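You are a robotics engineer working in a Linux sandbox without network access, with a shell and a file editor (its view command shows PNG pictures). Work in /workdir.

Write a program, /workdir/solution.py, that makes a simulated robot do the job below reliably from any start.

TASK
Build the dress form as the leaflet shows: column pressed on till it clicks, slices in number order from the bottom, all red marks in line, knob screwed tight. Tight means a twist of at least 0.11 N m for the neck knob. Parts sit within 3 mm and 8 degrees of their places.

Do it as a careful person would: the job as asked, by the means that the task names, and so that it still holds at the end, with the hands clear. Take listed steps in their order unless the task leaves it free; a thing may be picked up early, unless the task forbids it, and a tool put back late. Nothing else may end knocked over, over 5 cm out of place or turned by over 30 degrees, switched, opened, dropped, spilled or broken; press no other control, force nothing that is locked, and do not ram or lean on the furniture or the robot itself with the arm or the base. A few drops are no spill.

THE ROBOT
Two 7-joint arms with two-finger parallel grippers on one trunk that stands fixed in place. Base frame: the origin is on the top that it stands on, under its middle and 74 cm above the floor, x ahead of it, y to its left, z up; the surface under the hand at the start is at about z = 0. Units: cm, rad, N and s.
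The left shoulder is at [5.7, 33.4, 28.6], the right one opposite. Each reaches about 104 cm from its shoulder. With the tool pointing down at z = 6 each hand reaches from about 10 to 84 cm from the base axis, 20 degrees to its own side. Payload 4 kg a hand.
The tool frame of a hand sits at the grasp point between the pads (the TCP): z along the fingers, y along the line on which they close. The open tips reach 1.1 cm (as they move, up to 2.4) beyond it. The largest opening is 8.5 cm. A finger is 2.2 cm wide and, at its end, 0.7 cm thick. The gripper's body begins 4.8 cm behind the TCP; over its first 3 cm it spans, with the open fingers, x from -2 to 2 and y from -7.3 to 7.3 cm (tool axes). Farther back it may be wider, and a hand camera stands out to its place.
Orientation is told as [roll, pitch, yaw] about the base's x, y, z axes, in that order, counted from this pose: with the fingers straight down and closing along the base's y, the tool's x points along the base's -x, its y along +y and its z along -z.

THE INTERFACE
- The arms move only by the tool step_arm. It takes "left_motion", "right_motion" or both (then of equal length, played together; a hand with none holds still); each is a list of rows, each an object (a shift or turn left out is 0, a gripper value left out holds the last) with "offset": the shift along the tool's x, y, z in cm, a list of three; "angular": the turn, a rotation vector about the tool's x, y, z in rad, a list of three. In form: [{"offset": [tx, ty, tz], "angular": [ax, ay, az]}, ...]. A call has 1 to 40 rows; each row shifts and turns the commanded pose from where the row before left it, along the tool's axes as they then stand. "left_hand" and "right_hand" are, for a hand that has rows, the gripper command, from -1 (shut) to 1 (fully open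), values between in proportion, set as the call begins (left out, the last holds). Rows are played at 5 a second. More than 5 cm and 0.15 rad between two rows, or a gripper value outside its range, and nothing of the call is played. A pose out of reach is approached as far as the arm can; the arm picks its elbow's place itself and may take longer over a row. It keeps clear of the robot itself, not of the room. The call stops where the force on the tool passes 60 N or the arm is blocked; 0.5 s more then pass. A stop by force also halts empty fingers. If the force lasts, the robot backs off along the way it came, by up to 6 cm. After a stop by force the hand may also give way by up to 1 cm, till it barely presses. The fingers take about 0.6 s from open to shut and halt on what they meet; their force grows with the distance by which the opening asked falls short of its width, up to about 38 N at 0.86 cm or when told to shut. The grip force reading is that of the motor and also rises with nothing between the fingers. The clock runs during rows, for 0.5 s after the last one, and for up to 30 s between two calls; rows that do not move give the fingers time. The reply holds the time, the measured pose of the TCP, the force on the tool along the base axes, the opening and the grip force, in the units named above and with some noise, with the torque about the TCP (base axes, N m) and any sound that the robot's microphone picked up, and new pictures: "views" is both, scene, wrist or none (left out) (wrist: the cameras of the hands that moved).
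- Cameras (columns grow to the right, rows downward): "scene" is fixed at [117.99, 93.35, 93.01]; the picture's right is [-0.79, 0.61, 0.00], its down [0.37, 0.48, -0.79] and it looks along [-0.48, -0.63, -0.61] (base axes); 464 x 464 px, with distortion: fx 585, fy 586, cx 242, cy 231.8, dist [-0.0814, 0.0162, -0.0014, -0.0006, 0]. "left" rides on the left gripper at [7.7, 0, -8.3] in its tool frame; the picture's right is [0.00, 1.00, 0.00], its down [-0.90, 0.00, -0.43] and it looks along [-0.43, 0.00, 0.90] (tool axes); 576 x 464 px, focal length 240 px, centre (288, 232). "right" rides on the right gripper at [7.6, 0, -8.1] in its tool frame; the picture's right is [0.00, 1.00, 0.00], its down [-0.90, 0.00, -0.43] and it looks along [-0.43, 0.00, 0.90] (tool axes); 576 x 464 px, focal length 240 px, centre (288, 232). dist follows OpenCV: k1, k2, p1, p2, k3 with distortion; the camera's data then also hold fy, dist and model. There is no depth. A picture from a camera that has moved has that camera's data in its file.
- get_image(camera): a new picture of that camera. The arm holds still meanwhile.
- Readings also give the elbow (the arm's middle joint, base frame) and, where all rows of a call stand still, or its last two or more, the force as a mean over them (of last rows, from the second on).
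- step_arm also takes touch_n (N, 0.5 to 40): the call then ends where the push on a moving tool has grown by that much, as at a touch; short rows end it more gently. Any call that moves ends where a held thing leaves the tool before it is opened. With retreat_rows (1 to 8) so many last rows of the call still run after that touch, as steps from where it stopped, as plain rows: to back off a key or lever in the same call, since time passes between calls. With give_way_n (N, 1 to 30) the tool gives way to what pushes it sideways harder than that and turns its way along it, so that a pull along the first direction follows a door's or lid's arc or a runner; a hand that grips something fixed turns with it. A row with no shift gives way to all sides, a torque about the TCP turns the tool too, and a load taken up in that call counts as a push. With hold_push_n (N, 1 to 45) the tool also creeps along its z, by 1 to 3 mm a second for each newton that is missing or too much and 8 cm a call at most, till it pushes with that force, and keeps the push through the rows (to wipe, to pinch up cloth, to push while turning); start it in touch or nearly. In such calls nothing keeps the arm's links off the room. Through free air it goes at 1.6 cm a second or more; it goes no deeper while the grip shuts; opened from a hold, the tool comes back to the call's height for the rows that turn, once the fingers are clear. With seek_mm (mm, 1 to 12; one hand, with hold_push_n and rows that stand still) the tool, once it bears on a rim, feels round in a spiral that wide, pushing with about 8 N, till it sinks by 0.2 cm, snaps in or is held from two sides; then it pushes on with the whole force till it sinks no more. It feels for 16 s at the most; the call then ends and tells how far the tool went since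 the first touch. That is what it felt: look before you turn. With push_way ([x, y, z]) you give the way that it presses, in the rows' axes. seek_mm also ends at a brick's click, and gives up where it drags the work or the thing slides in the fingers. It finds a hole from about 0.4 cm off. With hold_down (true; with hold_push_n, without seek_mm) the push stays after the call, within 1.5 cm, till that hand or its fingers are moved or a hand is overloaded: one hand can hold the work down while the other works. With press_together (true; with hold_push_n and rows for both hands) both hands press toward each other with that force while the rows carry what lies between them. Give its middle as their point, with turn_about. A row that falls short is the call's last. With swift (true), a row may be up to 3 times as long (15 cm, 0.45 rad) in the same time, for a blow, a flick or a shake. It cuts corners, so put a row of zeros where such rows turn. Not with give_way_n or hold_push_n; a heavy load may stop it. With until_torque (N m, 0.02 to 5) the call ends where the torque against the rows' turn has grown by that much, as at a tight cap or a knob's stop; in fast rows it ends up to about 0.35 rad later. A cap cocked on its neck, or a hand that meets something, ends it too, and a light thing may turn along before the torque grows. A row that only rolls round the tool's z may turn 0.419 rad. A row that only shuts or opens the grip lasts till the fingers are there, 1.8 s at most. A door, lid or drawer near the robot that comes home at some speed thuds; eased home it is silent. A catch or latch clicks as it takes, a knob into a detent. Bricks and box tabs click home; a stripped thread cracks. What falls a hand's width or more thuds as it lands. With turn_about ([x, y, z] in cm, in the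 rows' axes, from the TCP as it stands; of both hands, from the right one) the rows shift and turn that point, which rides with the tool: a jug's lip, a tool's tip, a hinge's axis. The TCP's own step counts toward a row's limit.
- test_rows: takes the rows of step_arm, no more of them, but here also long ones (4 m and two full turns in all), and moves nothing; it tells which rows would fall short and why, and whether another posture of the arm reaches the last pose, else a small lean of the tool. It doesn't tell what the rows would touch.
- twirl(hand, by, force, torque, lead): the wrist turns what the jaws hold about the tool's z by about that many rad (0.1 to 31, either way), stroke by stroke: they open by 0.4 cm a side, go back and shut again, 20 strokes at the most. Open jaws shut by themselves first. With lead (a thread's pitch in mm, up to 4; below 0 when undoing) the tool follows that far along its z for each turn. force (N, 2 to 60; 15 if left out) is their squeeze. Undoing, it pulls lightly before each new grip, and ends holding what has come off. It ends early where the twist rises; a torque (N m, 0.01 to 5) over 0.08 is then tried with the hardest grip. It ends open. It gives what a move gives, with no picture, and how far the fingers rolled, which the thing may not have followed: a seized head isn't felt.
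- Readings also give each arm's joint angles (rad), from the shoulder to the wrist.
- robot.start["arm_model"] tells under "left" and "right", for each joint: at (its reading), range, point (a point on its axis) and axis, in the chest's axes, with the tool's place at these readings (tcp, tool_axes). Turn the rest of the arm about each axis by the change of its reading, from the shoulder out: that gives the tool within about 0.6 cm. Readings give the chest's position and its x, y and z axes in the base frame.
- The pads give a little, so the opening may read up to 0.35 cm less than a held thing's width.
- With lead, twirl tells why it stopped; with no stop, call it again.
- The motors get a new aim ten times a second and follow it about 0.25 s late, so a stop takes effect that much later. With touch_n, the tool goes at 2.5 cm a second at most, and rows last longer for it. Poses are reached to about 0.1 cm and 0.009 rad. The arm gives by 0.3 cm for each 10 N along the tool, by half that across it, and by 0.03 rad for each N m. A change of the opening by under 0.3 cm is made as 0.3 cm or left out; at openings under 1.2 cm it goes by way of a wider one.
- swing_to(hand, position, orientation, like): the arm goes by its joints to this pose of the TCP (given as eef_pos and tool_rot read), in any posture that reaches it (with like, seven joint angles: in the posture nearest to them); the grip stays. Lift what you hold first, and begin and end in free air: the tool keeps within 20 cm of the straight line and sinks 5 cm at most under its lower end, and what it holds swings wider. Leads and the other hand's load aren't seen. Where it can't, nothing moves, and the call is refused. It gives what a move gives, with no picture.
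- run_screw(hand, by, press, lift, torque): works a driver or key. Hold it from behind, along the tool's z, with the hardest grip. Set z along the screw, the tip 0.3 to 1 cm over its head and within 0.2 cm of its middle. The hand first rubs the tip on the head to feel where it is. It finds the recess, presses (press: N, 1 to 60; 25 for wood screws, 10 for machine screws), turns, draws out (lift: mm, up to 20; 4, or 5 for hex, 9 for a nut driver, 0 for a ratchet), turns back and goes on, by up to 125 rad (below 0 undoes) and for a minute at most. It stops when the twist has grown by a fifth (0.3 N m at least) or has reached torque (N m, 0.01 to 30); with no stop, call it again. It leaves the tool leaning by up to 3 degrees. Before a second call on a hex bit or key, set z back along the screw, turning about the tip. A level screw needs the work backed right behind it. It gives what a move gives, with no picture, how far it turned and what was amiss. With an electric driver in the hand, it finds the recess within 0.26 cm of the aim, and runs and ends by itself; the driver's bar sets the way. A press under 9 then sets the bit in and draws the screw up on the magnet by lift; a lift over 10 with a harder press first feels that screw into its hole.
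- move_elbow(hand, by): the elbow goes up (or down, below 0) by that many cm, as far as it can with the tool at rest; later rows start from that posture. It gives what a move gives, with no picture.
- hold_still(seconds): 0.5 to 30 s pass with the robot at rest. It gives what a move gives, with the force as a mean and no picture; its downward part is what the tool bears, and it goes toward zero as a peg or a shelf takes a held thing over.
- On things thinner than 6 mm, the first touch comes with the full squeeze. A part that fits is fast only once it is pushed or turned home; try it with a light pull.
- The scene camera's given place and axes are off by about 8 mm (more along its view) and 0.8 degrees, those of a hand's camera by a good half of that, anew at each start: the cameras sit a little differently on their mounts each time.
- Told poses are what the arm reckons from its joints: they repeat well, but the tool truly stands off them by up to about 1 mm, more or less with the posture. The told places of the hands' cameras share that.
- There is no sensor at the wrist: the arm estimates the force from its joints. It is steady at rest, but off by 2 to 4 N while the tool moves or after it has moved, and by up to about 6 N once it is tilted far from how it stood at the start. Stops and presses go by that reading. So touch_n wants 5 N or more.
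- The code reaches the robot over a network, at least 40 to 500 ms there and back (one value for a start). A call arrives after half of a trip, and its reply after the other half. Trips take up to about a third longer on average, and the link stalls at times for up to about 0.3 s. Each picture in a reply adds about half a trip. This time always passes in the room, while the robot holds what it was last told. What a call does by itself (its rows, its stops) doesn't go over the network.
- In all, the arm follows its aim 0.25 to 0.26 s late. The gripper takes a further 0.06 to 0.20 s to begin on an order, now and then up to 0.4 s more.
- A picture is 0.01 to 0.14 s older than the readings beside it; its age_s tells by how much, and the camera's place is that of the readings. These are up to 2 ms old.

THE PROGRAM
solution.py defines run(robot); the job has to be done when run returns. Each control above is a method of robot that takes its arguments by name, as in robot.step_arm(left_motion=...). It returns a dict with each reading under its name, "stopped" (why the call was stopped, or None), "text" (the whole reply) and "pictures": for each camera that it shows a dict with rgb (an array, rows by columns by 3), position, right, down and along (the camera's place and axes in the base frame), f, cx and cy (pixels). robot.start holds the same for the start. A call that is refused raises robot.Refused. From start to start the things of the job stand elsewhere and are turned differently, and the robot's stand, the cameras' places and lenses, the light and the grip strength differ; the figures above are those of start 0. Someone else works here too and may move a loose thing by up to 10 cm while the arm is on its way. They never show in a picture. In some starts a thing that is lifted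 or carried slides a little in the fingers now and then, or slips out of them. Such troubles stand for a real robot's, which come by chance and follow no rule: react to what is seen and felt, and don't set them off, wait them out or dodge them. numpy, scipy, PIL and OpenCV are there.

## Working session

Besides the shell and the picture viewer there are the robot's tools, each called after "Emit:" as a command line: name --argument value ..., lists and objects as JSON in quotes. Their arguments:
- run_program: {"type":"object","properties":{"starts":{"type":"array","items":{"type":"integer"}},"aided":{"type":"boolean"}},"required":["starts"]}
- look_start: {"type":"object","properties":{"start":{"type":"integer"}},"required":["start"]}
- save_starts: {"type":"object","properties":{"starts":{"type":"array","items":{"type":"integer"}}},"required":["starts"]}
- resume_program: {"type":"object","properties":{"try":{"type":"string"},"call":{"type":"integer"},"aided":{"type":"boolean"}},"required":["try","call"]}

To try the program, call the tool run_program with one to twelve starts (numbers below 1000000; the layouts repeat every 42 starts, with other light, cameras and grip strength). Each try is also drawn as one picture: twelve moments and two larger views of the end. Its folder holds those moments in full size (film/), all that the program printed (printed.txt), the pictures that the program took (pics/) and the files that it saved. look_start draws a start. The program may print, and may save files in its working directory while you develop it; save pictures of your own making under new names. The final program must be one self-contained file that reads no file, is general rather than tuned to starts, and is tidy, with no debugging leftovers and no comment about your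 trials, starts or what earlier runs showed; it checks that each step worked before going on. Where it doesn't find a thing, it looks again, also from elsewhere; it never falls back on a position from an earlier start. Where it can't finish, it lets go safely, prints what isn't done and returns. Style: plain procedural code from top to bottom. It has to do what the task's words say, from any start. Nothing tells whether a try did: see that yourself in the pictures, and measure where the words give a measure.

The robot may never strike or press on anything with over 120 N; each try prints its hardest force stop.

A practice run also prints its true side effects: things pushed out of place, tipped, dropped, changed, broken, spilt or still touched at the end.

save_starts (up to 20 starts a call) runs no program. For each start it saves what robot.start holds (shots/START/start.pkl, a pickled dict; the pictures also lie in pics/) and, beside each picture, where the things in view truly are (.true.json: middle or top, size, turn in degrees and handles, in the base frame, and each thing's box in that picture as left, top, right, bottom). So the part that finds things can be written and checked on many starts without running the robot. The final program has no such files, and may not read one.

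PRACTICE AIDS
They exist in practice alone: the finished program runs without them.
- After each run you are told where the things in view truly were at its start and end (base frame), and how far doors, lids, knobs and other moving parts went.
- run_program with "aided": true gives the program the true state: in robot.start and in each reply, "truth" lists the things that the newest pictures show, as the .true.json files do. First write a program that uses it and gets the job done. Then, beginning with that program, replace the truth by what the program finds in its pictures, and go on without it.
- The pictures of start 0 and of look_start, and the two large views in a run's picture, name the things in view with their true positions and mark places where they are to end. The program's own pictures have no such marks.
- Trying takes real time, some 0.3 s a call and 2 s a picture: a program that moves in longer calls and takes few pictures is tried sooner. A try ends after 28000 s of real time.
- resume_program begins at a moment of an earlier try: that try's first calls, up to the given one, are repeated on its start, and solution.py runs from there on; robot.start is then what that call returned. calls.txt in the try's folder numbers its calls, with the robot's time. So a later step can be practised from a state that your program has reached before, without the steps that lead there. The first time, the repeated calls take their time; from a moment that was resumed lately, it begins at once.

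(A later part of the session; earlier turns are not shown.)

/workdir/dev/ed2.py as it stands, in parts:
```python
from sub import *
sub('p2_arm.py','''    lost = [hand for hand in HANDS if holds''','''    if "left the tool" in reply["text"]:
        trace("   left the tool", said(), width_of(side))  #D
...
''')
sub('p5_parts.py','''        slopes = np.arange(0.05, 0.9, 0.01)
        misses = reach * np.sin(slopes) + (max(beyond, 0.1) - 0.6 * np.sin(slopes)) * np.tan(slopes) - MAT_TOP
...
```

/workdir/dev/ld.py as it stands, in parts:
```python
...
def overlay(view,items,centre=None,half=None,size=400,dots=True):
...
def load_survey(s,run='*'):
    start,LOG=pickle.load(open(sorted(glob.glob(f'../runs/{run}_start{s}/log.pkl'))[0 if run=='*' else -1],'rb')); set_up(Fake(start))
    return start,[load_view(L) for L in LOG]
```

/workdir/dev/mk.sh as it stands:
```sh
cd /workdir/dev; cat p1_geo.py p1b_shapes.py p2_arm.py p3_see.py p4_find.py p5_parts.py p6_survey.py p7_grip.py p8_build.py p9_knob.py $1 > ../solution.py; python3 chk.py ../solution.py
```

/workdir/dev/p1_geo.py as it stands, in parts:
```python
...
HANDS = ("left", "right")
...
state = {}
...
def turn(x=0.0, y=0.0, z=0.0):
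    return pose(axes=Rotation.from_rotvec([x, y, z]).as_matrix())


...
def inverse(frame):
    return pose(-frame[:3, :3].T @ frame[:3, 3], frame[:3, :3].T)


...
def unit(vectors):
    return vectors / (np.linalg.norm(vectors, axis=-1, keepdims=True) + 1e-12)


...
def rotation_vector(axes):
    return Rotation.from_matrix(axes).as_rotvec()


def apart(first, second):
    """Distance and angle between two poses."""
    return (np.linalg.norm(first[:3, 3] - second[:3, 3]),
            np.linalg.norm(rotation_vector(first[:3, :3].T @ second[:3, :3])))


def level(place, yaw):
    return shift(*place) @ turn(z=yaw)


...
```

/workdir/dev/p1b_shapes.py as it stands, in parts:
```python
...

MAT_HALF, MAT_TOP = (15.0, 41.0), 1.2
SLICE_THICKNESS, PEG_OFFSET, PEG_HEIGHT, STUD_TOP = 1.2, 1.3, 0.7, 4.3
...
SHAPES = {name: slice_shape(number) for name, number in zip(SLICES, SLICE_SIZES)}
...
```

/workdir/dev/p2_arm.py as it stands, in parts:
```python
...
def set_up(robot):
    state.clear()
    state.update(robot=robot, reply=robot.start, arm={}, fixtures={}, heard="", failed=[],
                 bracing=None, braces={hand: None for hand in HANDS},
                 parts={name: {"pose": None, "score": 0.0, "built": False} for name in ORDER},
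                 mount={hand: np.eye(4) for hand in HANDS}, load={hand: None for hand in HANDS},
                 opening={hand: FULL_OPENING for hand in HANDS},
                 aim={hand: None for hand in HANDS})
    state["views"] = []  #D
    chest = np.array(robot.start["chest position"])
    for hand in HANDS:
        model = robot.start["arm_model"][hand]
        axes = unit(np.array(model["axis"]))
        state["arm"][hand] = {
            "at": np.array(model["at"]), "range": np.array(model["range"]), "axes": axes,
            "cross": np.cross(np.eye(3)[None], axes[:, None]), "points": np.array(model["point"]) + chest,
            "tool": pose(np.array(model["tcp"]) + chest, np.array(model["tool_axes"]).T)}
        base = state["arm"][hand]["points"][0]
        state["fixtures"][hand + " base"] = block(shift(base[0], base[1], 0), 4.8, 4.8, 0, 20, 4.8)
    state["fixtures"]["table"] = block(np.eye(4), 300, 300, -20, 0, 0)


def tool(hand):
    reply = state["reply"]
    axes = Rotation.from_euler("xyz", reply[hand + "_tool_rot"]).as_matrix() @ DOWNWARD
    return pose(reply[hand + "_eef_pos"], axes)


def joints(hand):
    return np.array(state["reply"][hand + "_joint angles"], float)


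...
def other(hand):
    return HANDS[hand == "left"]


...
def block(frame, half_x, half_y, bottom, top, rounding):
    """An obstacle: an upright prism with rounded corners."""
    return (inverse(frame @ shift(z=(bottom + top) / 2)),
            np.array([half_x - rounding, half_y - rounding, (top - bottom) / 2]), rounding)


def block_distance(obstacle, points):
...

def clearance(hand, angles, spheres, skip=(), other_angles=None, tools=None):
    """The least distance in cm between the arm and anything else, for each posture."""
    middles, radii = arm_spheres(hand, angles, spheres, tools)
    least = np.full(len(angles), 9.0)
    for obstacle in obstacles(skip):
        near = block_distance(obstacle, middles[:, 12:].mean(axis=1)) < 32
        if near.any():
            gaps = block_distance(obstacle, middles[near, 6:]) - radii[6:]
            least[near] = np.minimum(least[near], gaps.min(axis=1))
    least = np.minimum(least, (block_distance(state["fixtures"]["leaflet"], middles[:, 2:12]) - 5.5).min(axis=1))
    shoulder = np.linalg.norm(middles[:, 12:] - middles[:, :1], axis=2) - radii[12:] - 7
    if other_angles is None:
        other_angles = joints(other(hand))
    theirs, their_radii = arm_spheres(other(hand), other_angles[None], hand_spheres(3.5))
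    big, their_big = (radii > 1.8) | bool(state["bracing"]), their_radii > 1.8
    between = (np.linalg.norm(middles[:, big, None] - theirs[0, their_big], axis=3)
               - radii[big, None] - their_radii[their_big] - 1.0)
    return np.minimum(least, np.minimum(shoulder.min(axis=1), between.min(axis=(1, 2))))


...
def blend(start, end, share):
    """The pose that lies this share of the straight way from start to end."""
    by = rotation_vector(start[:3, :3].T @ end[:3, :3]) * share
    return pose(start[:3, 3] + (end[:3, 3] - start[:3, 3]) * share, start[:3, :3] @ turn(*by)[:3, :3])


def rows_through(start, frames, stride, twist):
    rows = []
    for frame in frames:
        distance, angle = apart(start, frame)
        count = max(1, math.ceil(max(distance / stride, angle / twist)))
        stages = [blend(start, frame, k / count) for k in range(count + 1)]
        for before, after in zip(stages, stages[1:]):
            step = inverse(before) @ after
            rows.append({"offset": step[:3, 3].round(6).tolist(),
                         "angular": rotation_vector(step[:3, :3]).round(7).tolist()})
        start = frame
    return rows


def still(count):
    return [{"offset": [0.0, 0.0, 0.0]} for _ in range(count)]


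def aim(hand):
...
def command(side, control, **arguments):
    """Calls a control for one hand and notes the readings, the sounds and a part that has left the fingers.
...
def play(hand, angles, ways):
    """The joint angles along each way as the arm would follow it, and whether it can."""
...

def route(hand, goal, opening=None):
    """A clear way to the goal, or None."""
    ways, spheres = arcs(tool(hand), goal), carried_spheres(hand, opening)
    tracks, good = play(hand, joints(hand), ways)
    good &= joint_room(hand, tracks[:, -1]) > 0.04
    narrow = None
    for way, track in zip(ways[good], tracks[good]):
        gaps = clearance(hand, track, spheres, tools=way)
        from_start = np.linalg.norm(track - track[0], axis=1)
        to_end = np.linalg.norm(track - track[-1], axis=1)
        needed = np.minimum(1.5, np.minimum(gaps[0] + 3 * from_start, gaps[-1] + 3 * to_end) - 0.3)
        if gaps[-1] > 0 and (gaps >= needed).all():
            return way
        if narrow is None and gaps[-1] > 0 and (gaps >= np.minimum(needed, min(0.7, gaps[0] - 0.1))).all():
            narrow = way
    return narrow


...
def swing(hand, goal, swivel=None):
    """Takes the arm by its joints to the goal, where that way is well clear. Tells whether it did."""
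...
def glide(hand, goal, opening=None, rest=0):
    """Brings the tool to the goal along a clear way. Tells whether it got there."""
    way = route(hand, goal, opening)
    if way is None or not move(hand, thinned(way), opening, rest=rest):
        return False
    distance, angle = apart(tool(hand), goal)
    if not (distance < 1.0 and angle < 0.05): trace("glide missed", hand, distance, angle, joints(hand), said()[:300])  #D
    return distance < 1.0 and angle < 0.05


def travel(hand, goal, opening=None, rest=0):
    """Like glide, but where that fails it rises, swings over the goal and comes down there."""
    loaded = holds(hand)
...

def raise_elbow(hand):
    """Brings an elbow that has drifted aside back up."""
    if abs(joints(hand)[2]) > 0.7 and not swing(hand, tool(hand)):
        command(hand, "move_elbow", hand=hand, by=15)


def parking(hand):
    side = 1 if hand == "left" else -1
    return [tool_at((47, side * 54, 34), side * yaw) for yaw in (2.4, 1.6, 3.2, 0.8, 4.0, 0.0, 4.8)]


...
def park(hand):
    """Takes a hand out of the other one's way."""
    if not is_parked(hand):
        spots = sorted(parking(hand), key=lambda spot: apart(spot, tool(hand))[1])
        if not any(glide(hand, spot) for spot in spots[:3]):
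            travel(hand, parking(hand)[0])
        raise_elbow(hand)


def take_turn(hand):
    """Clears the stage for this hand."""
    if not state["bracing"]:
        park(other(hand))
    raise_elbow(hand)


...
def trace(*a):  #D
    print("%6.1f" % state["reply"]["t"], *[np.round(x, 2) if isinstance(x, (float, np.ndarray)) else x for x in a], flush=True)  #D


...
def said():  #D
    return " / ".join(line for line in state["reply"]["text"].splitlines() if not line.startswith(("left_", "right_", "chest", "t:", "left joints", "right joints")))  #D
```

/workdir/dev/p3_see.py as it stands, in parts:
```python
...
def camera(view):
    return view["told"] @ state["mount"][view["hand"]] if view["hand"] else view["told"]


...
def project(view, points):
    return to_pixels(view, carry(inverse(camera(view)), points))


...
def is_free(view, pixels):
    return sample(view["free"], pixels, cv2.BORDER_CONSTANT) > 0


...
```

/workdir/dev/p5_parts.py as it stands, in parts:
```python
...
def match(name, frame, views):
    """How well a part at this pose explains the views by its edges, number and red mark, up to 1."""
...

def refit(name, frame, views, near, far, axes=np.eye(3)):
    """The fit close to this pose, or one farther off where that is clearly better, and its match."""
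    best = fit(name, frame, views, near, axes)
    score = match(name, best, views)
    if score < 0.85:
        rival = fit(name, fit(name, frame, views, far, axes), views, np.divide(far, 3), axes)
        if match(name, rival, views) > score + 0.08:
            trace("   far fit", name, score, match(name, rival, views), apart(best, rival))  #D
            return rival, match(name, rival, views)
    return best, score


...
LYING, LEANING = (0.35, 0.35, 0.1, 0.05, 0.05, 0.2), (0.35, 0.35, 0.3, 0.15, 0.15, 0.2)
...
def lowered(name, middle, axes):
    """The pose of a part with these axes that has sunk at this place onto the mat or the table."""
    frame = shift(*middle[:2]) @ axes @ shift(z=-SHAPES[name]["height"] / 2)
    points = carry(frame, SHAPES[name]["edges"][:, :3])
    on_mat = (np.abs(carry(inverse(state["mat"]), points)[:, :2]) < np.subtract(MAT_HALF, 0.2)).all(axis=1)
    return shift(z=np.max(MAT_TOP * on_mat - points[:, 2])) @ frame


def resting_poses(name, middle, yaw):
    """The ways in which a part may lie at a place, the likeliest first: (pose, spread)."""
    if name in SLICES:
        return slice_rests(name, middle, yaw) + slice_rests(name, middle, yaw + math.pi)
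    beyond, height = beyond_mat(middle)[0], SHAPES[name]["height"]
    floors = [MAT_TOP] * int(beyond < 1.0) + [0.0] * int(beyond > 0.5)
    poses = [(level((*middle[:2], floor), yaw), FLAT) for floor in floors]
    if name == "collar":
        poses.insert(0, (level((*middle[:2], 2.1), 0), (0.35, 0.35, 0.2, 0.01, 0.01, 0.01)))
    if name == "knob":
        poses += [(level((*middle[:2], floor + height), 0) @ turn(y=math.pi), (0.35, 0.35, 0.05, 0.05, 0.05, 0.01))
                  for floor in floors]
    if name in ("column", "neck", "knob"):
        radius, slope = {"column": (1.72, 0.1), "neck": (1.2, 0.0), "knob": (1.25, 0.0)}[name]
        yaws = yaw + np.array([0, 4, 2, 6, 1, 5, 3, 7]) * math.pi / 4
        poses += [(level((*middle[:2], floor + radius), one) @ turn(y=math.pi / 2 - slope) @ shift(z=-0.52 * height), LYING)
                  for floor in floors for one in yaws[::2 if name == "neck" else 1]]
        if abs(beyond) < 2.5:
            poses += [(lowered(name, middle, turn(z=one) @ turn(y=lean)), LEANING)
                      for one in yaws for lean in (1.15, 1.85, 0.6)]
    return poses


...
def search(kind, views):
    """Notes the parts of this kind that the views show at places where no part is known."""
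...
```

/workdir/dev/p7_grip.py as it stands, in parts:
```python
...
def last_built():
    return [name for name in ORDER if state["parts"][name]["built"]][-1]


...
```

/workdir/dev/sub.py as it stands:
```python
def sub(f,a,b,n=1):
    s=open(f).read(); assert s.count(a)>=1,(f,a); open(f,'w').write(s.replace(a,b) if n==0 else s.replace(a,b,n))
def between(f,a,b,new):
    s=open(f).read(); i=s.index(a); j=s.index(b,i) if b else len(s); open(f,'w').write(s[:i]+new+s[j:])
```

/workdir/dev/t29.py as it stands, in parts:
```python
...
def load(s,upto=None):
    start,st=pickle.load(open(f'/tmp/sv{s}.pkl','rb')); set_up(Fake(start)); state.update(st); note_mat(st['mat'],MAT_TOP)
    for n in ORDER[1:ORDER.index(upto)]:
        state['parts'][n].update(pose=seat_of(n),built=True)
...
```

```bash
cd /workdir/runs; ls; cut -c1-230 014_start0/printed.txt | head -60; echo ...; cut -c1-330 014_start0/printed.txt | tail -45
```

```text
002_start0
003_start0
004_start0
005_start0
006_start14
007_start7
008_start0
008_start1
008_start12
008_start13
008_start15
008_start16
008_start18
008_start19
008_start2
008_start4
008_start5
008_start9
009_start0
009_start13
009_start16
009_start18
009_start19
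009_start5
010_start0
010_start5
011_start0
011_start3
011_start5
011_start7
012_start3
013_start3
014_start0
014_start1
014_start13
014_start14
014_start16
014_start18
014_start19
014_start2
014_start4
014_start5
014_start7
014_start9
015_start0
  95.5 survey 12 [('column', 0.55), ('slice 2', 0.68), ('slice 11', 0.59), ('slice 12', 0.66), ('neck', 0.69), ('collar', 0.52)] [array([1.48 , 0.015]), array([1.247, 0.013])]
 116.2 confirm column column 0.8 [39.92 11.05 2.61 yaw -160.0 tilt 82.8]
 128.4 pick column left [39.66 10.99 2.60 yaw -166.8 tilt 82.8] 0.27 0.45 slant 0.55 open 2.0 cost 9.9
 133.5    shut 3.75 3.76 37.7 [ 1.32 -0.8   2.31] [0.9, -0.7, -0.1]
 157.0    far fit column 0.53 0.65 (np.float64(0.6225171532546863), np.float64(0.13888257571506876))
 157.0    in hand [ 6.33 -0.26  1.42] [ 21.64 129.84  52.67] 0.65
 160.5 put down [58.97 -6.85 1.20 yaw -150.0 tilt 0.0] True [-0.51 -1.36  4.42] [-0.8, 1.4, 1.8]
 170.2 confirm column column 0.73 [58.78 -7.86 1.22 yaw -147.4 tilt 0.5]
 175.1 pick column left [58.72 -7.86 1.23 yaw -147.4 tilt 0.3] 0.06 0.74 slant 0.0 open 2.0 cost 0.26
 180.1    shut 3.75 3.76 38.0 [ 0.62 -0.25 -0.07] [-1.0, -0.7, 2.0]
 186.0    in hand [-0.59  0.07  0.15] [ 5.12 -7.93 -2.63] 0.8
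 186.0    stack foot [51.56 7.08 1.16 yaw 90.9 tilt 0.1] [ 0.78 -0.38 -0.35] 0.9 off axis [ 0.78 -0.38]
 187.8    steer [0.26 0.42 0.  ] [-0.26 -0.42 -0.8 ]
 189.8    down [ 0.24 -0.22 10.8 ] True [-1.0, -0.4, 0.8]
 192.8    heard  snap
 192.8    stopped the left tool went since the first touch: [0.0, -0.04, -1.15] / heard: snap / stopped in row 10 (left hand): it sank and bears again, or is held from two sides; the commanded pose is now the measured one
 192.8    seek [ 0.34 -0.82 -0.4 ] [-1.0, -0.5, 1.1] the left tool went since the first touch: [0.0, -0.04, -1.15] / heard: snap / stopped in row 10 (left hand): it sank and bears again, or is held from two sides; the commanded po
 197.3    placed [51.63 7.08 2.81 yaw 90.9 tilt 0.1] [0.69 0.01 0.06] 0.65
 201.8 pick slice 1 left [49.10 19.23 1.19 yaw 84.0 tilt 0.2] 0.03 0.94 slant 0.0 open 1.2 cost 0.57
 206.8    shut 5.08 5.08 37.1 [-0.12  0.81 -0.1 ] [-0.4, -0.3, 0.0]
 210.0    in hand [-0.03 -0.03  0.35] [-2.95  0.51  0.59] 0.86
 210.0    stack column [51.57 7.07 2.82 yaw 90.4 tilt 0.2] [-0.58 -0.08  0.17] 0.63 off axis [ 0.57 -0.3 ]
 212.9    steer [-0.46 -0.57 -0.  ] [-0.54 -0.23 -0.29]
 214.7    down [-0.14 -0.13 -0.39] False [0.2, -0.3, 2.5]
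 219.3    placed [51.56 7.08 7.28 yaw 90.5 tilt 0.0] [-0.15  0.12 -0.15] 0.95
 224.1 pick slice 2 left [39.31 -5.18 1.18 yaw 97.0 tilt 0.1] 0.03 0.94 slant 0.0 open 1.2 cost 0.77
 228.8    shut 5.56 5.53 37.3 [0.03 0.24 0.79] [0.2, 0.8, 3.1]
 232.5    in hand [-0.38 -0.2   0.61] [-3.52 -0.02  0.86] 0.88
 232.5    stack slice 1 [51.56 7.07 7.29 yaw 90.4 tilt 0.0] [-0.01 -0.1  -0.1 ] 0.95 off axis [ 0.19 -0.16]
 235.4    steer [-0.38 -0.75  0.  ] [-0.22  0.25 -0.31]
 237.2    down [-0.32 -0.15 -0.71] False [-0.7, 0.2, 1.2]
 242.0    placed [51.53 7.11 8.49 yaw 90.6 tilt 0.0] [-0.34  0.35 -0.08] 0.95
 248.1 pick slice 3 left [57.09 -14.56 1.23 yaw 175.3 tilt 0.3] 0.07 0.95 slant 0.12 open 1.2 cost 1.01
 253.1    shut 5.37 5.31 37.5 [0.69 0.83 0.18] [-1.6, 0.0, 0.7]
 258.0    in hand [-0.67 -1.6   0.8 ] [  6.48  -3.62 -10.7 ] 0.87
 258.0    stack slice 2 [51.55 7.09 8.49 yaw 90.5 tilt 0.1] [ 0.29 -0.2  -0.13] 0.94 off axis [0.07 0.06]
 260.9    steer [-0.79 -0.33 -0.  ] [0.69 0.33 0.19]
 262.7    down [ 0.09 -0.17 -0.61] False [-0.6, -0.5, 1.1]
 267.3    placed [51.53 7.11 9.69 yaw 90.8 tilt 0.0] [-0.2   0.21 -0.1 ] 0.96
 276.6 pick slice 4 left [39.28 36.61 1.17 yaw -45.6 tilt 0.2] 0.02 0.94 slant 0.12 open 1.2 cost 1.31
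 281.7    shut 4.83 4.83 37.8 [0.59 0.3  0.12] [-1.4, -0.5, -0.2]
 289.9    in hand [ 0.18 -0.06  0.42] [-11.17  -4.29   6.  ] 0.83
 289.9    stack slice 3 [51.56 7.12 9.71 yaw 90.9 tilt 0.1] [0.25 0.09 0.12] 0.94 off axis [0.12 0.36]
 291.7    steer [-0.32  0.19 -0.  ] [ 0.32 -0.19  0.03]
 293.6    down [ 0.42  0.11 -0.47] False [-1.9, 0.5, 3.0]
 298.3    placed [51.60 7.18 10.89 yaw 90.5 tilt 0.0] [ 0.4   0.67 -0.08] 0.93
 310.6 pick slice 5 right [59.24 -27.04 1.22 yaw 140.9 tilt 0.6] 0.13 0.94 slant 0.0 open 1.2 cost 1.4
 315.4    shut 4.35 4.32 38.2 [0.47 0.58 0.55] [0.1, 0.9, -0.9]
 320.2    in hand [-0.07 -1.16  0.68] [ 4.01 -2.46 -3.  ] 0.85
 320.2    stack slice 4 [51.46 7.31 10.90 yaw 91.1 tilt 0.2] [-1.42  1.25 -0.03] 0.9 off axis [-0.91  2.27]
 323.2    steer [-1.64 -0.23 -0.  ] [0.34 0.63 1.83]
 325.3    down [ 1.64 -0.27  0.33] False [0.4, -1.1, -1.3]
 329.9    placed [51.56 7.31 12.10 yaw 90.9 tilt 0.2] [ 1.04  0.02 -0.02] 0.87
 347.4 pick slice 6 left [53.99 48.28 0.99 yaw 1.1 tilt 33.0] 0.02 0.86 slant 0.0 open 1.2 cost 1.9
 352.1    shut 5.99 5.96 37.8 [0.02 0.47 0.31] [-1.7, -1.5, 1.2]
 357.3    in hand [ 0.52 -0.27  0.16] [ 2.68  8.31 -7.79] 0.85
 357.3    stack slice 5 [51.64 7.14 12.08 yaw 90.5 tilt 0.1] [ 0.78 -1.67 -0.22] 0.9 off axis [0.91 0.62]
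 360.1    steer [ 0.73 -0.24 -0.  ] [-0.93  0.14  0.67]
 362.0    down [-1.43 -0.86 -0.43] False [-1.1, 0.4, 1.7]
 366.7    placed [51.46 7.07 13.29 yaw 90.5 tilt 0.1] [-1.83 -0.75 -0.06] 0.91
...
 625.2    down [ 0.29 -0.07 -0.03] False [-0.6, -1.4, 1.8]
 630.1    placed [51.61 7.18 22.87 yaw 90.2 tilt 0.2] [ 0.3   0.61 -0.27] 0.96
 639.9 confirm neck neck 0.68 [55.37 -36.96 1.15 yaw 19.2 tilt 88.2]
 643.8 pick neck right [56.19 -35.24 1.18 yaw -156.8 tilt 92.0] 0.12 0.61 slant 0.75 open 2.0 cost 9.96
 649.3    shut 2.4 2.4 38.0 [-0.22 -0.98 -0.44] [0.4, -1.0, -2.8]
 685.0    far fit neck 0.71 0.86 (np.float64(0.2653783999522351), np.float64(0.022791159681747417))
 685.0    in hand [-2.27 -0.5   3.81] [-1.66 31.89 11.01] 0.86
 688.5 put down [48.97 -8.85 1.20 yaw 120.0 tilt 0.0] False [-0.06 -1.24 -2.7 ] [1.1, 0.7, -0.7]
 698.5 confirm neck neck 0.92 [48.88 -8.81 1.20 yaw -5.8 tilt 0.3]
 706.9 pick neck right [48.93 -8.81 1.20 yaw -6.3 tilt 0.4] 0.05 0.94 slant 0.0 open 2.0 cost 0.24
 712.5    shut 2.35 2.4 38.1 [ 0.44 -0.52  0.08] [-0.8, 1.1, -1.4]
 717.6    in hand [-0.49 -0.52  1.72] [-2.37 -6.06  7.8 ] 0.77
 717.6    stack slice 14 [51.43 7.33 22.90 yaw 90.1 tilt 0.0] [-1.76  1.46  0.01] 0.97 off axis [-1.18  2.49]
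 720.4    steer [-1.06  0.48  0.  ] [ 0.16  0.22 -0.71]
 724.9    down [ 0.16  0.62 -1.11] False [0.2, 0.1, -2.3]
 729.6    placed [51.48 7.35 24.09 yaw 1.0 tilt 0.1] [ 0.54  0.18 -0.13] 0.64
 734.9 confirm collar collar 0.7 [37.72 7.19 2.18 yaw -0.1 tilt 0.3]
 742.5 pick collar right [37.80 7.18 2.20 yaw -0.4 tilt 0.2] 0.08 0.82 slant 0.0 open 2.0 cost 0.65
 747.3    shut 2.67 2.66 37.7 [ 0.25 -0.33  0.48] [1.5, 0.8, -2.4]
 751.2    in hand [-0.1  -0.61  0.29] [ 3.7   6.56 -9.9 ] 0.75
 751.2    stack neck [51.47 7.38 24.10 yaw 2.3 tilt 0.1] [-0.17  0.35  0.01] 0.53 off axis [-0.81  3.02]
 754.0    steer [-1.29  0.04  0.  ] [-0.41 -0.04  0.53]
 756.7    down [-0.31  0.26  0.43] False [0.4, -1.0, 0.5]
 761.2    placed [51.38 7.43 26.11 yaw 2.7 tilt 0.1] [-0.91  0.46  0.13] 0.79
 771.3 confirm knob knob 0.85 [43.76 46.38 1.19 yaw 63.0 tilt 0.2]
 771.3 bracing plan left 0.01 [ 2.   -1.48  0.  ] 2.49
 771.3 bracing plan right 0.0 [ 0.   -1.48  0.  ] 2.56
 774.9 pick knob left [43.79 46.37 1.18 yaw 62.5 tilt 0.3] 0.03 0.87 slant 0.0 open 2.0 cost 0.45
 779.9    shut 2.48 2.48 37.9 [-0.43  1.85 -0.15] [-0.9, -1.9, 0.7]
 790.8 brace right [ 0.17  0.75 -0.01  1.8  -1.66  1.4  -0.59] (np.float64(0.0655940661822727), np.float64(0.0008496834681084746))
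 795.4    shut 3.24 3.23 38.1 [-0.68 -0.2  -0.82] [0.1, 0.7, -1.9]
 802.0    in hand [-0.71  0.84  0.95] [ -5.67 -11.82  18.04] 0.89
 802.0    stack collar [51.33 7.18 26.11 yaw 1.5 tilt 0.3] [-0.49 -2.5   0.05] 0.76 off axis [-2.21  0.98]
 804.9    steer [-0.79 -1.22  0.  ] [ 0.29  0.12 -0.68]
 807.0    down [0.29 0.22 5.72] True [-0.5, -1.0, 0.4]
 814.6    first turn 4.6 [ 0.34  0.54 -0.31  1.18  0.15  1.44  1.77] [0.79 2.52 4.82] [-0.7, -0.7, 3.5] 
 817.6    pull [0.  0.1 0.3] [-0.5, -1.4, -3.6] 0.7 
 819.2    pull [0.1 0.  2.5] [-0.4, -0.9, -7.4] 3.6 
 884.2    twirl [-0.83  2.93] [ 0.73 -0.49 -1.  ] 3.73 3.24 fingers rolled: 13.963 / strokes: 5
 958.5    twirl [-0.85  2.92] [ 0.83  0.21 -1.2 ] 3.73 3.24 fingers rolled: 15.708 / strokes: 6
 997.4    twirl [-0.31  0.79] [ 0.63 -0.09 -1.1 ] 3.67 3.24 fingers rolled: 3.473 / strokes: 4 / stopped: the twist at the wrist rose to the torque asked for
1001.0    knob [51.36 7.10 26.68 yaw 1.3 tilt 0.2] [ 0.38 -0.8   2.79] 0.65
1020.1    twirl [-0.63  2.36] [ 0.33 -0.29 -0.1 ] 3.73 3.24 fingers rolled: 0.0 / strokes: 2 / stopped: the twist at the wrist rose to the torque asked for
1023.7    knob [51.38 7.14 26.59 yaw 1.3 tilt 0.2] [ 0.49 -0.42  1.92] 0.81
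The dress form is built and its knob is tight.
```

```bash
cd /workdir/dev; mkdir -p old3; cp p*.py old3/; cat sub.py; cat > ed7.py <<'EOF'
from sub import *
# ---- p2: berth, guards, corner stops, elbow
f='p2_arm.py'
sub(f,'''                 bracing=None, braces={hand: None for hand in HANDS},''','''                 bracing=None, braces={hand: None for hand in HANDS}, threaded=False,''')
sub(f,'''def clearance(hand, angles, spheres, skip=(), other_angles=None, tools=None):''','''def berth():
    """The room round the stack that the bulky parts of an arm keep out of."""
    top = state["parts"][last_built()]["pose"][2, 3] + SHAPES[last_built()]["height"]
    return block(state["axis"], 6.0, 4.5, 3.8, top - state["axis"][2, 3] + 1, 4.0)


def clearance(hand, angles, spheres, skip=(), other_angles=None, tools=None):''')
sub(f,'''    shoulder = np.linalg.norm(''','''    if state["parts"]["column"]["built"] and last_built() not in skip:
        least = np.minimum(least, (block_distance(berth(), middles[:, radii > 1.8]) - radii[radii > 1.8]).min(axis=1))
    shoulder = np.linalg.norm(''')
between(f,'def rows_through(','def still(','''def rows_through(start, frames, stride, twist):
    """Rows that take the tool straight through these poses, with a halt at each sharp corner after a long leg."""
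    rows, last_leg = [], np.zeros(3)
    for frame in frames:
        leg, (distance, angle) = (frame - start)[:3, 3], apart(start, frame)
        if np.linalg.norm(last_leg) > 6 and unit(leg) @ unit(last_leg) < 0.8:
            rows += still(1)
        count = max(1, math.ceil(max(distance / stride, angle / twist)))
        stages = [blend(start, frame, k / count) for k in range(count + 1)]
        for before, after in zip(stages, stages[1:]):
            step = inverse(before) @ after
            rows.append({"offset": step[:3, 3].round(6).tolist(),
                         "angular": rotation_vector(step[:3, :3]).round(7).tolist()})
        start, last_leg = frame, leg
    return rows


''')
sub(f,'''def route(hand, goal, opening=None):''','''def is_clear(hand, frames, spheres, skip=()):
    """Whether the arm can pass through these poses from its present posture without meeting anything."""
    (track,), (good,) = play(hand, joints(hand), np.array([frames]))
    gap = clearance(hand, track, spheres, skip, tools=np.array(frames)).min()  #D
    if not (good and gap > -0.3): trace("   NOT CLEAR", hand, good, gap, joints(hand))  #D
    return good and clearance(hand, track, spheres, skip, tools=np.array(frames)).min() > -0.3


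def route(hand, goal, opening=None):''')
sub(f,'''    if not (distance < 1.0 and angle < 0.05): trace("glide missed", hand, distance, angle, joints(hand), said()[:300])  #D
''','''    if not (distance < 1.0 and angle < 0.05): trace("glide missed", hand, distance, angle, joints(hand), said()[:300])  #D
    if abs(joints(hand)[2]) > 0.6:
        before = joints(hand)  #D
        command(hand, "move_elbow", hand=hand, by=25)
        trace("   elbow", hand, before[2], joints(hand)[2], apart(tool(hand), goal))  #D
''')
between(f,'def raise_elbow(','def parking(','')
sub(f,'''            travel(hand, parking(hand)[0])
        raise_elbow(hand)
''','''            travel(hand, parking(hand)[0])
        if abs(joints(hand)[2]) > 0.4:
            swing(hand, tool(hand))
''')
sub(f,'''        park(other(hand))
    raise_elbow(hand)
''','''        park(other(hand))
''')
# ---- p5
f='p5_parts.py'
sub(f,'''def refit(name, frame, views, near, far, axes=np.eye(3)):
    """The fit close to this pose, or one farther off where that is clearly better, and its match."""''','''def refit(name, frame, views, near, far, axes=np.eye(3), enough=0.85):
    """The fit close to this pose or, if that isn't good enough, a clearly better one farther off; and its match."""''')
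sub(f,"    if score < 0.85:","    if score < enough:")
sub(f,'''        poses.insert(0, (level((*middle[:2], 2.1), 0), (0.35, 0.35, 0.2, 0.01, 0.01, 0.01)))
''','''        poses.insert(0, (level((*middle[:2], POST_TOP), 0), (0.35, 0.35, 0.05, 0.01, 0.01, 0.01)))
        poses += [(lowered(name, middle, turn(z=k * math.pi / 4) @ turn(y=0.7)), LEANING) for k in range(8)]
''')
sub('p1b_shapes.py','MAT_HALF, MAT_TOP = (15.0, 41.0), 1.2','MAT_HALF, MAT_TOP, POST_TOP = (15.0, 41.0), 1.2, 2.18')
EOF
python3 ed7.py; grep -n "raise_elbow" p*.py; cat t28.py | head -50; cut -c1-250 ../runs/014_start4/printed.txt | sed -n '/confirm collar/,$p' | head -60
```

```text
def sub(f,a,b,n=1):
    s=open(f).read(); assert s.count(a)>=1,(f,a); open(f,'w').write(s.replace(a,b) if n==0 else s.replace(a,b,n))
def between(f,a,b,new):
    s=open(f).read(); i=s.index(a); j=s.index(b,i) if b else len(s); open(f,'w').write(s[:i]+new+s[j:])
exec(open('/workdir/dev/ld.py').read())
def offline_survey(s,run='*'):
    start,V=load_survey(s,run)
    view=[v for v in V if not v['hand']][-1]; views=[v for v in V if v['hand']]
    mat, contrast = find_mat([view], shift(50), 40, np.arange(-1.57, 1.57, 0.05), 1.0)
    note_mat(find_mat([view], mat, 3, np.arange(-0.05, 0.051, 0.01), 0.3)[0], 7)
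    note_mat(find_mat(views, state["mat"], 4, np.arange(-0.05, 0.051, 0.01), 0.3)[0], MAT_TOP)
    note_mat_tones(views)
    calibrate(views, [], (1.0, 1.0, 0.6, 0.3, 0.2, 0.1))
    search("foot", views)
    calibrate(views, ["foot"], (0.5, 0.3, 0.2, 0.1, 0.05))
    for kind in KINDS: search(kind, views)
    calibrate(views, ["foot"] + SLICES, (0.2, 0.1, 0.05, 0.05))
    state['parts']['foot']['built']=True
    state['reply']=start
    return start,views
if __name__=='__main__':
  for s in map(int,sys.argv[1:]):
    f=f'/tmp/sv{s}.pkl'
    if not os.path.exists(f):
        start,_=offline_survey(s,'008'); pickle.dump((start,{k:state[k] for k in ('parts','mount','mat','tone')}),open(f,'wb'))
    start,st=pickle.load(open(f,'rb')); set_up(Fake(start)); state.update(st); note_mat(st['mat'],MAT_TOP)
    out=[];t=time.time()
    for n in ORDER[1:]:
        p=state['parts'][n]
        if p['pose'] is None: out.append(n+':MISSING')
        else:
            P=grip_plans(n,True)
            if not P: out.append(f'{n}:NONE(tilt {tilt(p["pose"]):.2f})')
            elif P[0][0]>2.2 or p['score']<0.55: out.append(f'{n}:{P[0][0]:.1f}{P[0][1][0]}{"" if P[0][6] else "*"} s{slant(P[0][3]):.1f} t{tilt(p["pose"]):.1f} q{p["score"]:.2f}')
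        p['pose']=seat_of(n); p['built']=True
    print(s,'%.0fs'%(time.time()-t),' | '.join(out),flush=True)
 691.0 confirm collar collar 0.8 [39.48 -7.14 2.14 yaw -0.1 tilt 0.2]
 698.8 pick collar left [39.51 -7.16 2.15 yaw -0.6 tilt 0.3] 0.03 0.83 slant 0.0 open 2.0 cost 0.65
 703.4    shut 0.57 2.66 40.4 [ 2.22 -2.94  8.54] [0.3, 0.9, 12.2]
 704.8    close_on failed [ 0.22 -0.74  8.44] 
 709.6 looked again 2 [('collar', 0.41)]
 714.0 confirm collar collar 0.31 [39.66 -6.46 1.96 yaw -0.0 tilt 0.3]
 720.2 looked again 3 [('collar', 0.44)]
 724.9 confirm collar collar 0.32 [39.67 -6.47 2.00 yaw -0.0 tilt 0.3]
 752.6 looked again 8 [('collar', 0.57)]
 761.7 confirm collar collar 0.39 [39.64 -6.52 2.28 yaw 0.3 tilt 0.3]
 820.8 looked again 18 [('collar', 0.45)]
 827.7 confirm collar collar 0.31 [39.60 -6.51 2.21 yaw 0.0 tilt 0.5]
 832.4 confirm collar collar 0.31 [39.56 -6.48 2.08 yaw 0.1 tilt 0.2]
 838.9 looked again 3 [('collar', 0.39)]
 843.5 confirm collar collar 0.33 [39.61 -6.49 2.32 yaw -0.3 tilt 0.6]
 865.1 looked again 8 [('collar', 0.53)]
 871.4 confirm collar collar 0.34 [39.62 -6.53 2.23 yaw 0.4 tilt 0.3]
 924.3 looked again 18 [('collar', 0.46)]
 931.7 confirm collar collar 0.36 [39.61 -6.49 2.31 yaw -0.5 tilt 0.1]
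Not in place: collar, knob
```

```bash
cd /workdir/runs; ls 014_start0 | head -20; ls 014_start0/pics | head -5; grep -l "neck" 014_start0/* 2>/dev/null; python3 - <<'EOF'
import json,glob
for f in sorted(glob.glob('/workdir/shots/*/pics/*scene*.true.json'))[:20]:
    d=json.load(open(f))
    items=d if isinstance(d,list) else d.get('things',d)
    print(f.split('/')[3],[(t['name'][5:],t.get('tilt')) for t in items if t['name'] in('form neck','form collar','form knob','form column','neck knob')])
print(set(t['name'] for t in items))
print([t for t in items if 'neck' in t['name'] or 'collar' in t['name']])
EOF
```

```text
calls.txt
film
film.png
log.pkl
pics
printed.txt
solution.py
000_left.json
000_left.png
000_right.json
000_right.png
000_scene.json
014_start0/printed.txt
014_start0/solution.py
0 [('neck', 90)]
1 [('neck', 90)]
10 [('neck', 0)]
11 [('neck', 0)]
12 [('neck', 0)]
13 [('neck', 0)]
14 [('neck', 0)]
15 [('neck', 90)]
16 [('neck', 90)]
17 [('neck', 0)]
18 [('neck', 0)]
19 [('neck', 0)]
2 [('neck', 0)]
3 [('neck', 0)]
4 [('neck', 90)]
5 [('neck', 0)]
6 [('neck', 90)]
7 [('neck', 0)]
8 [('neck', 0)]
9 [('neck', 90)]
{'form foot', 'form slice', 'form neck'}
[{'name': 'form neck', 'centre': [72.8, 0.1, 1.1], 'size': [2.4, 2.3, 2.0], 'yaw': -39.0, 'tilt': 90, 'foot_top_z': [-0.3, 2.6], 'box': [211, 344, 223, 358]}]
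```

```bash
cd /workdir/dev; cat mont.py; cat > t38.py <<'EOF'
exec(open('/workdir/dev/ld.py').read())
ims=[]
for s,places in ((0,[(55.37,-36.96,1.15),(48.88,-8.81,2.2)]),(4,None),(9,None),(16,None),(1,None)):
    start,V=load_survey(s,'014')
    if places is None:
        import re
        L=[l for l in open(f'../runs/014_start{s}/printed.txt') if 'confirm neck neck' in l]
        places=[tuple(map(float,re.search(r'\[(\S+) (\S+) (\S+)',l).groups())) for l in L[:1]]
    for p in places:
        p=np.array(p)
        c=[(np.linalg.norm(camera(v)[:3,3]-p),k) for k,v in enumerate(V) if v['hand'] and is_free(v,project(v,p[None]))[0]]
        for d,k in sorted(c)[:4]:
            px=project(V[k],p[None])[0]
            ims.append(overlay(V[k],[],px,240/d*3.2,260,False))
while len(ims)%4: ims.append(ims[0]*0)
cv2.imwrite('/tmp/m.png',np.vstack([np.hstack(ims[i:i+4]) for i in range(0,len(ims),4)])[...,::-1])
EOF
OMP_NUM_THREADS=1 python3 t38.py
```

```text
import pickle,sys,cv2,numpy as np
start,V=pickle.load(open(sys.argv[1]+'/log.pkl','rb'))
calls=[l.split() for l in open(sys.argv[1]+'/calls.txt') if 'get_image' in l]
t0,t1=float(sys.argv[2]),float(sys.argv[3]); ims=[]
for c,v in zip(calls,V):
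    if t0<=float(c[1])<=t1:
        im=cv2.resize(v['picture']['rgb'][...,::-1],(432,348),interpolation=cv2.INTER_AREA); cv2.putText(im,f"{c[0]} {c[1]}s {v['hand']}",(5,18),0,0.55,(0,255,255),2); ims.append(im)
ims=ims[:12]
while len(ims)%3: ims.append(ims[0]*0)
cv2.imwrite('/tmp/m.png',np.vstack([np.hstack(ims[i:i+3]) for i in range(0,len(ims),3)]))
```

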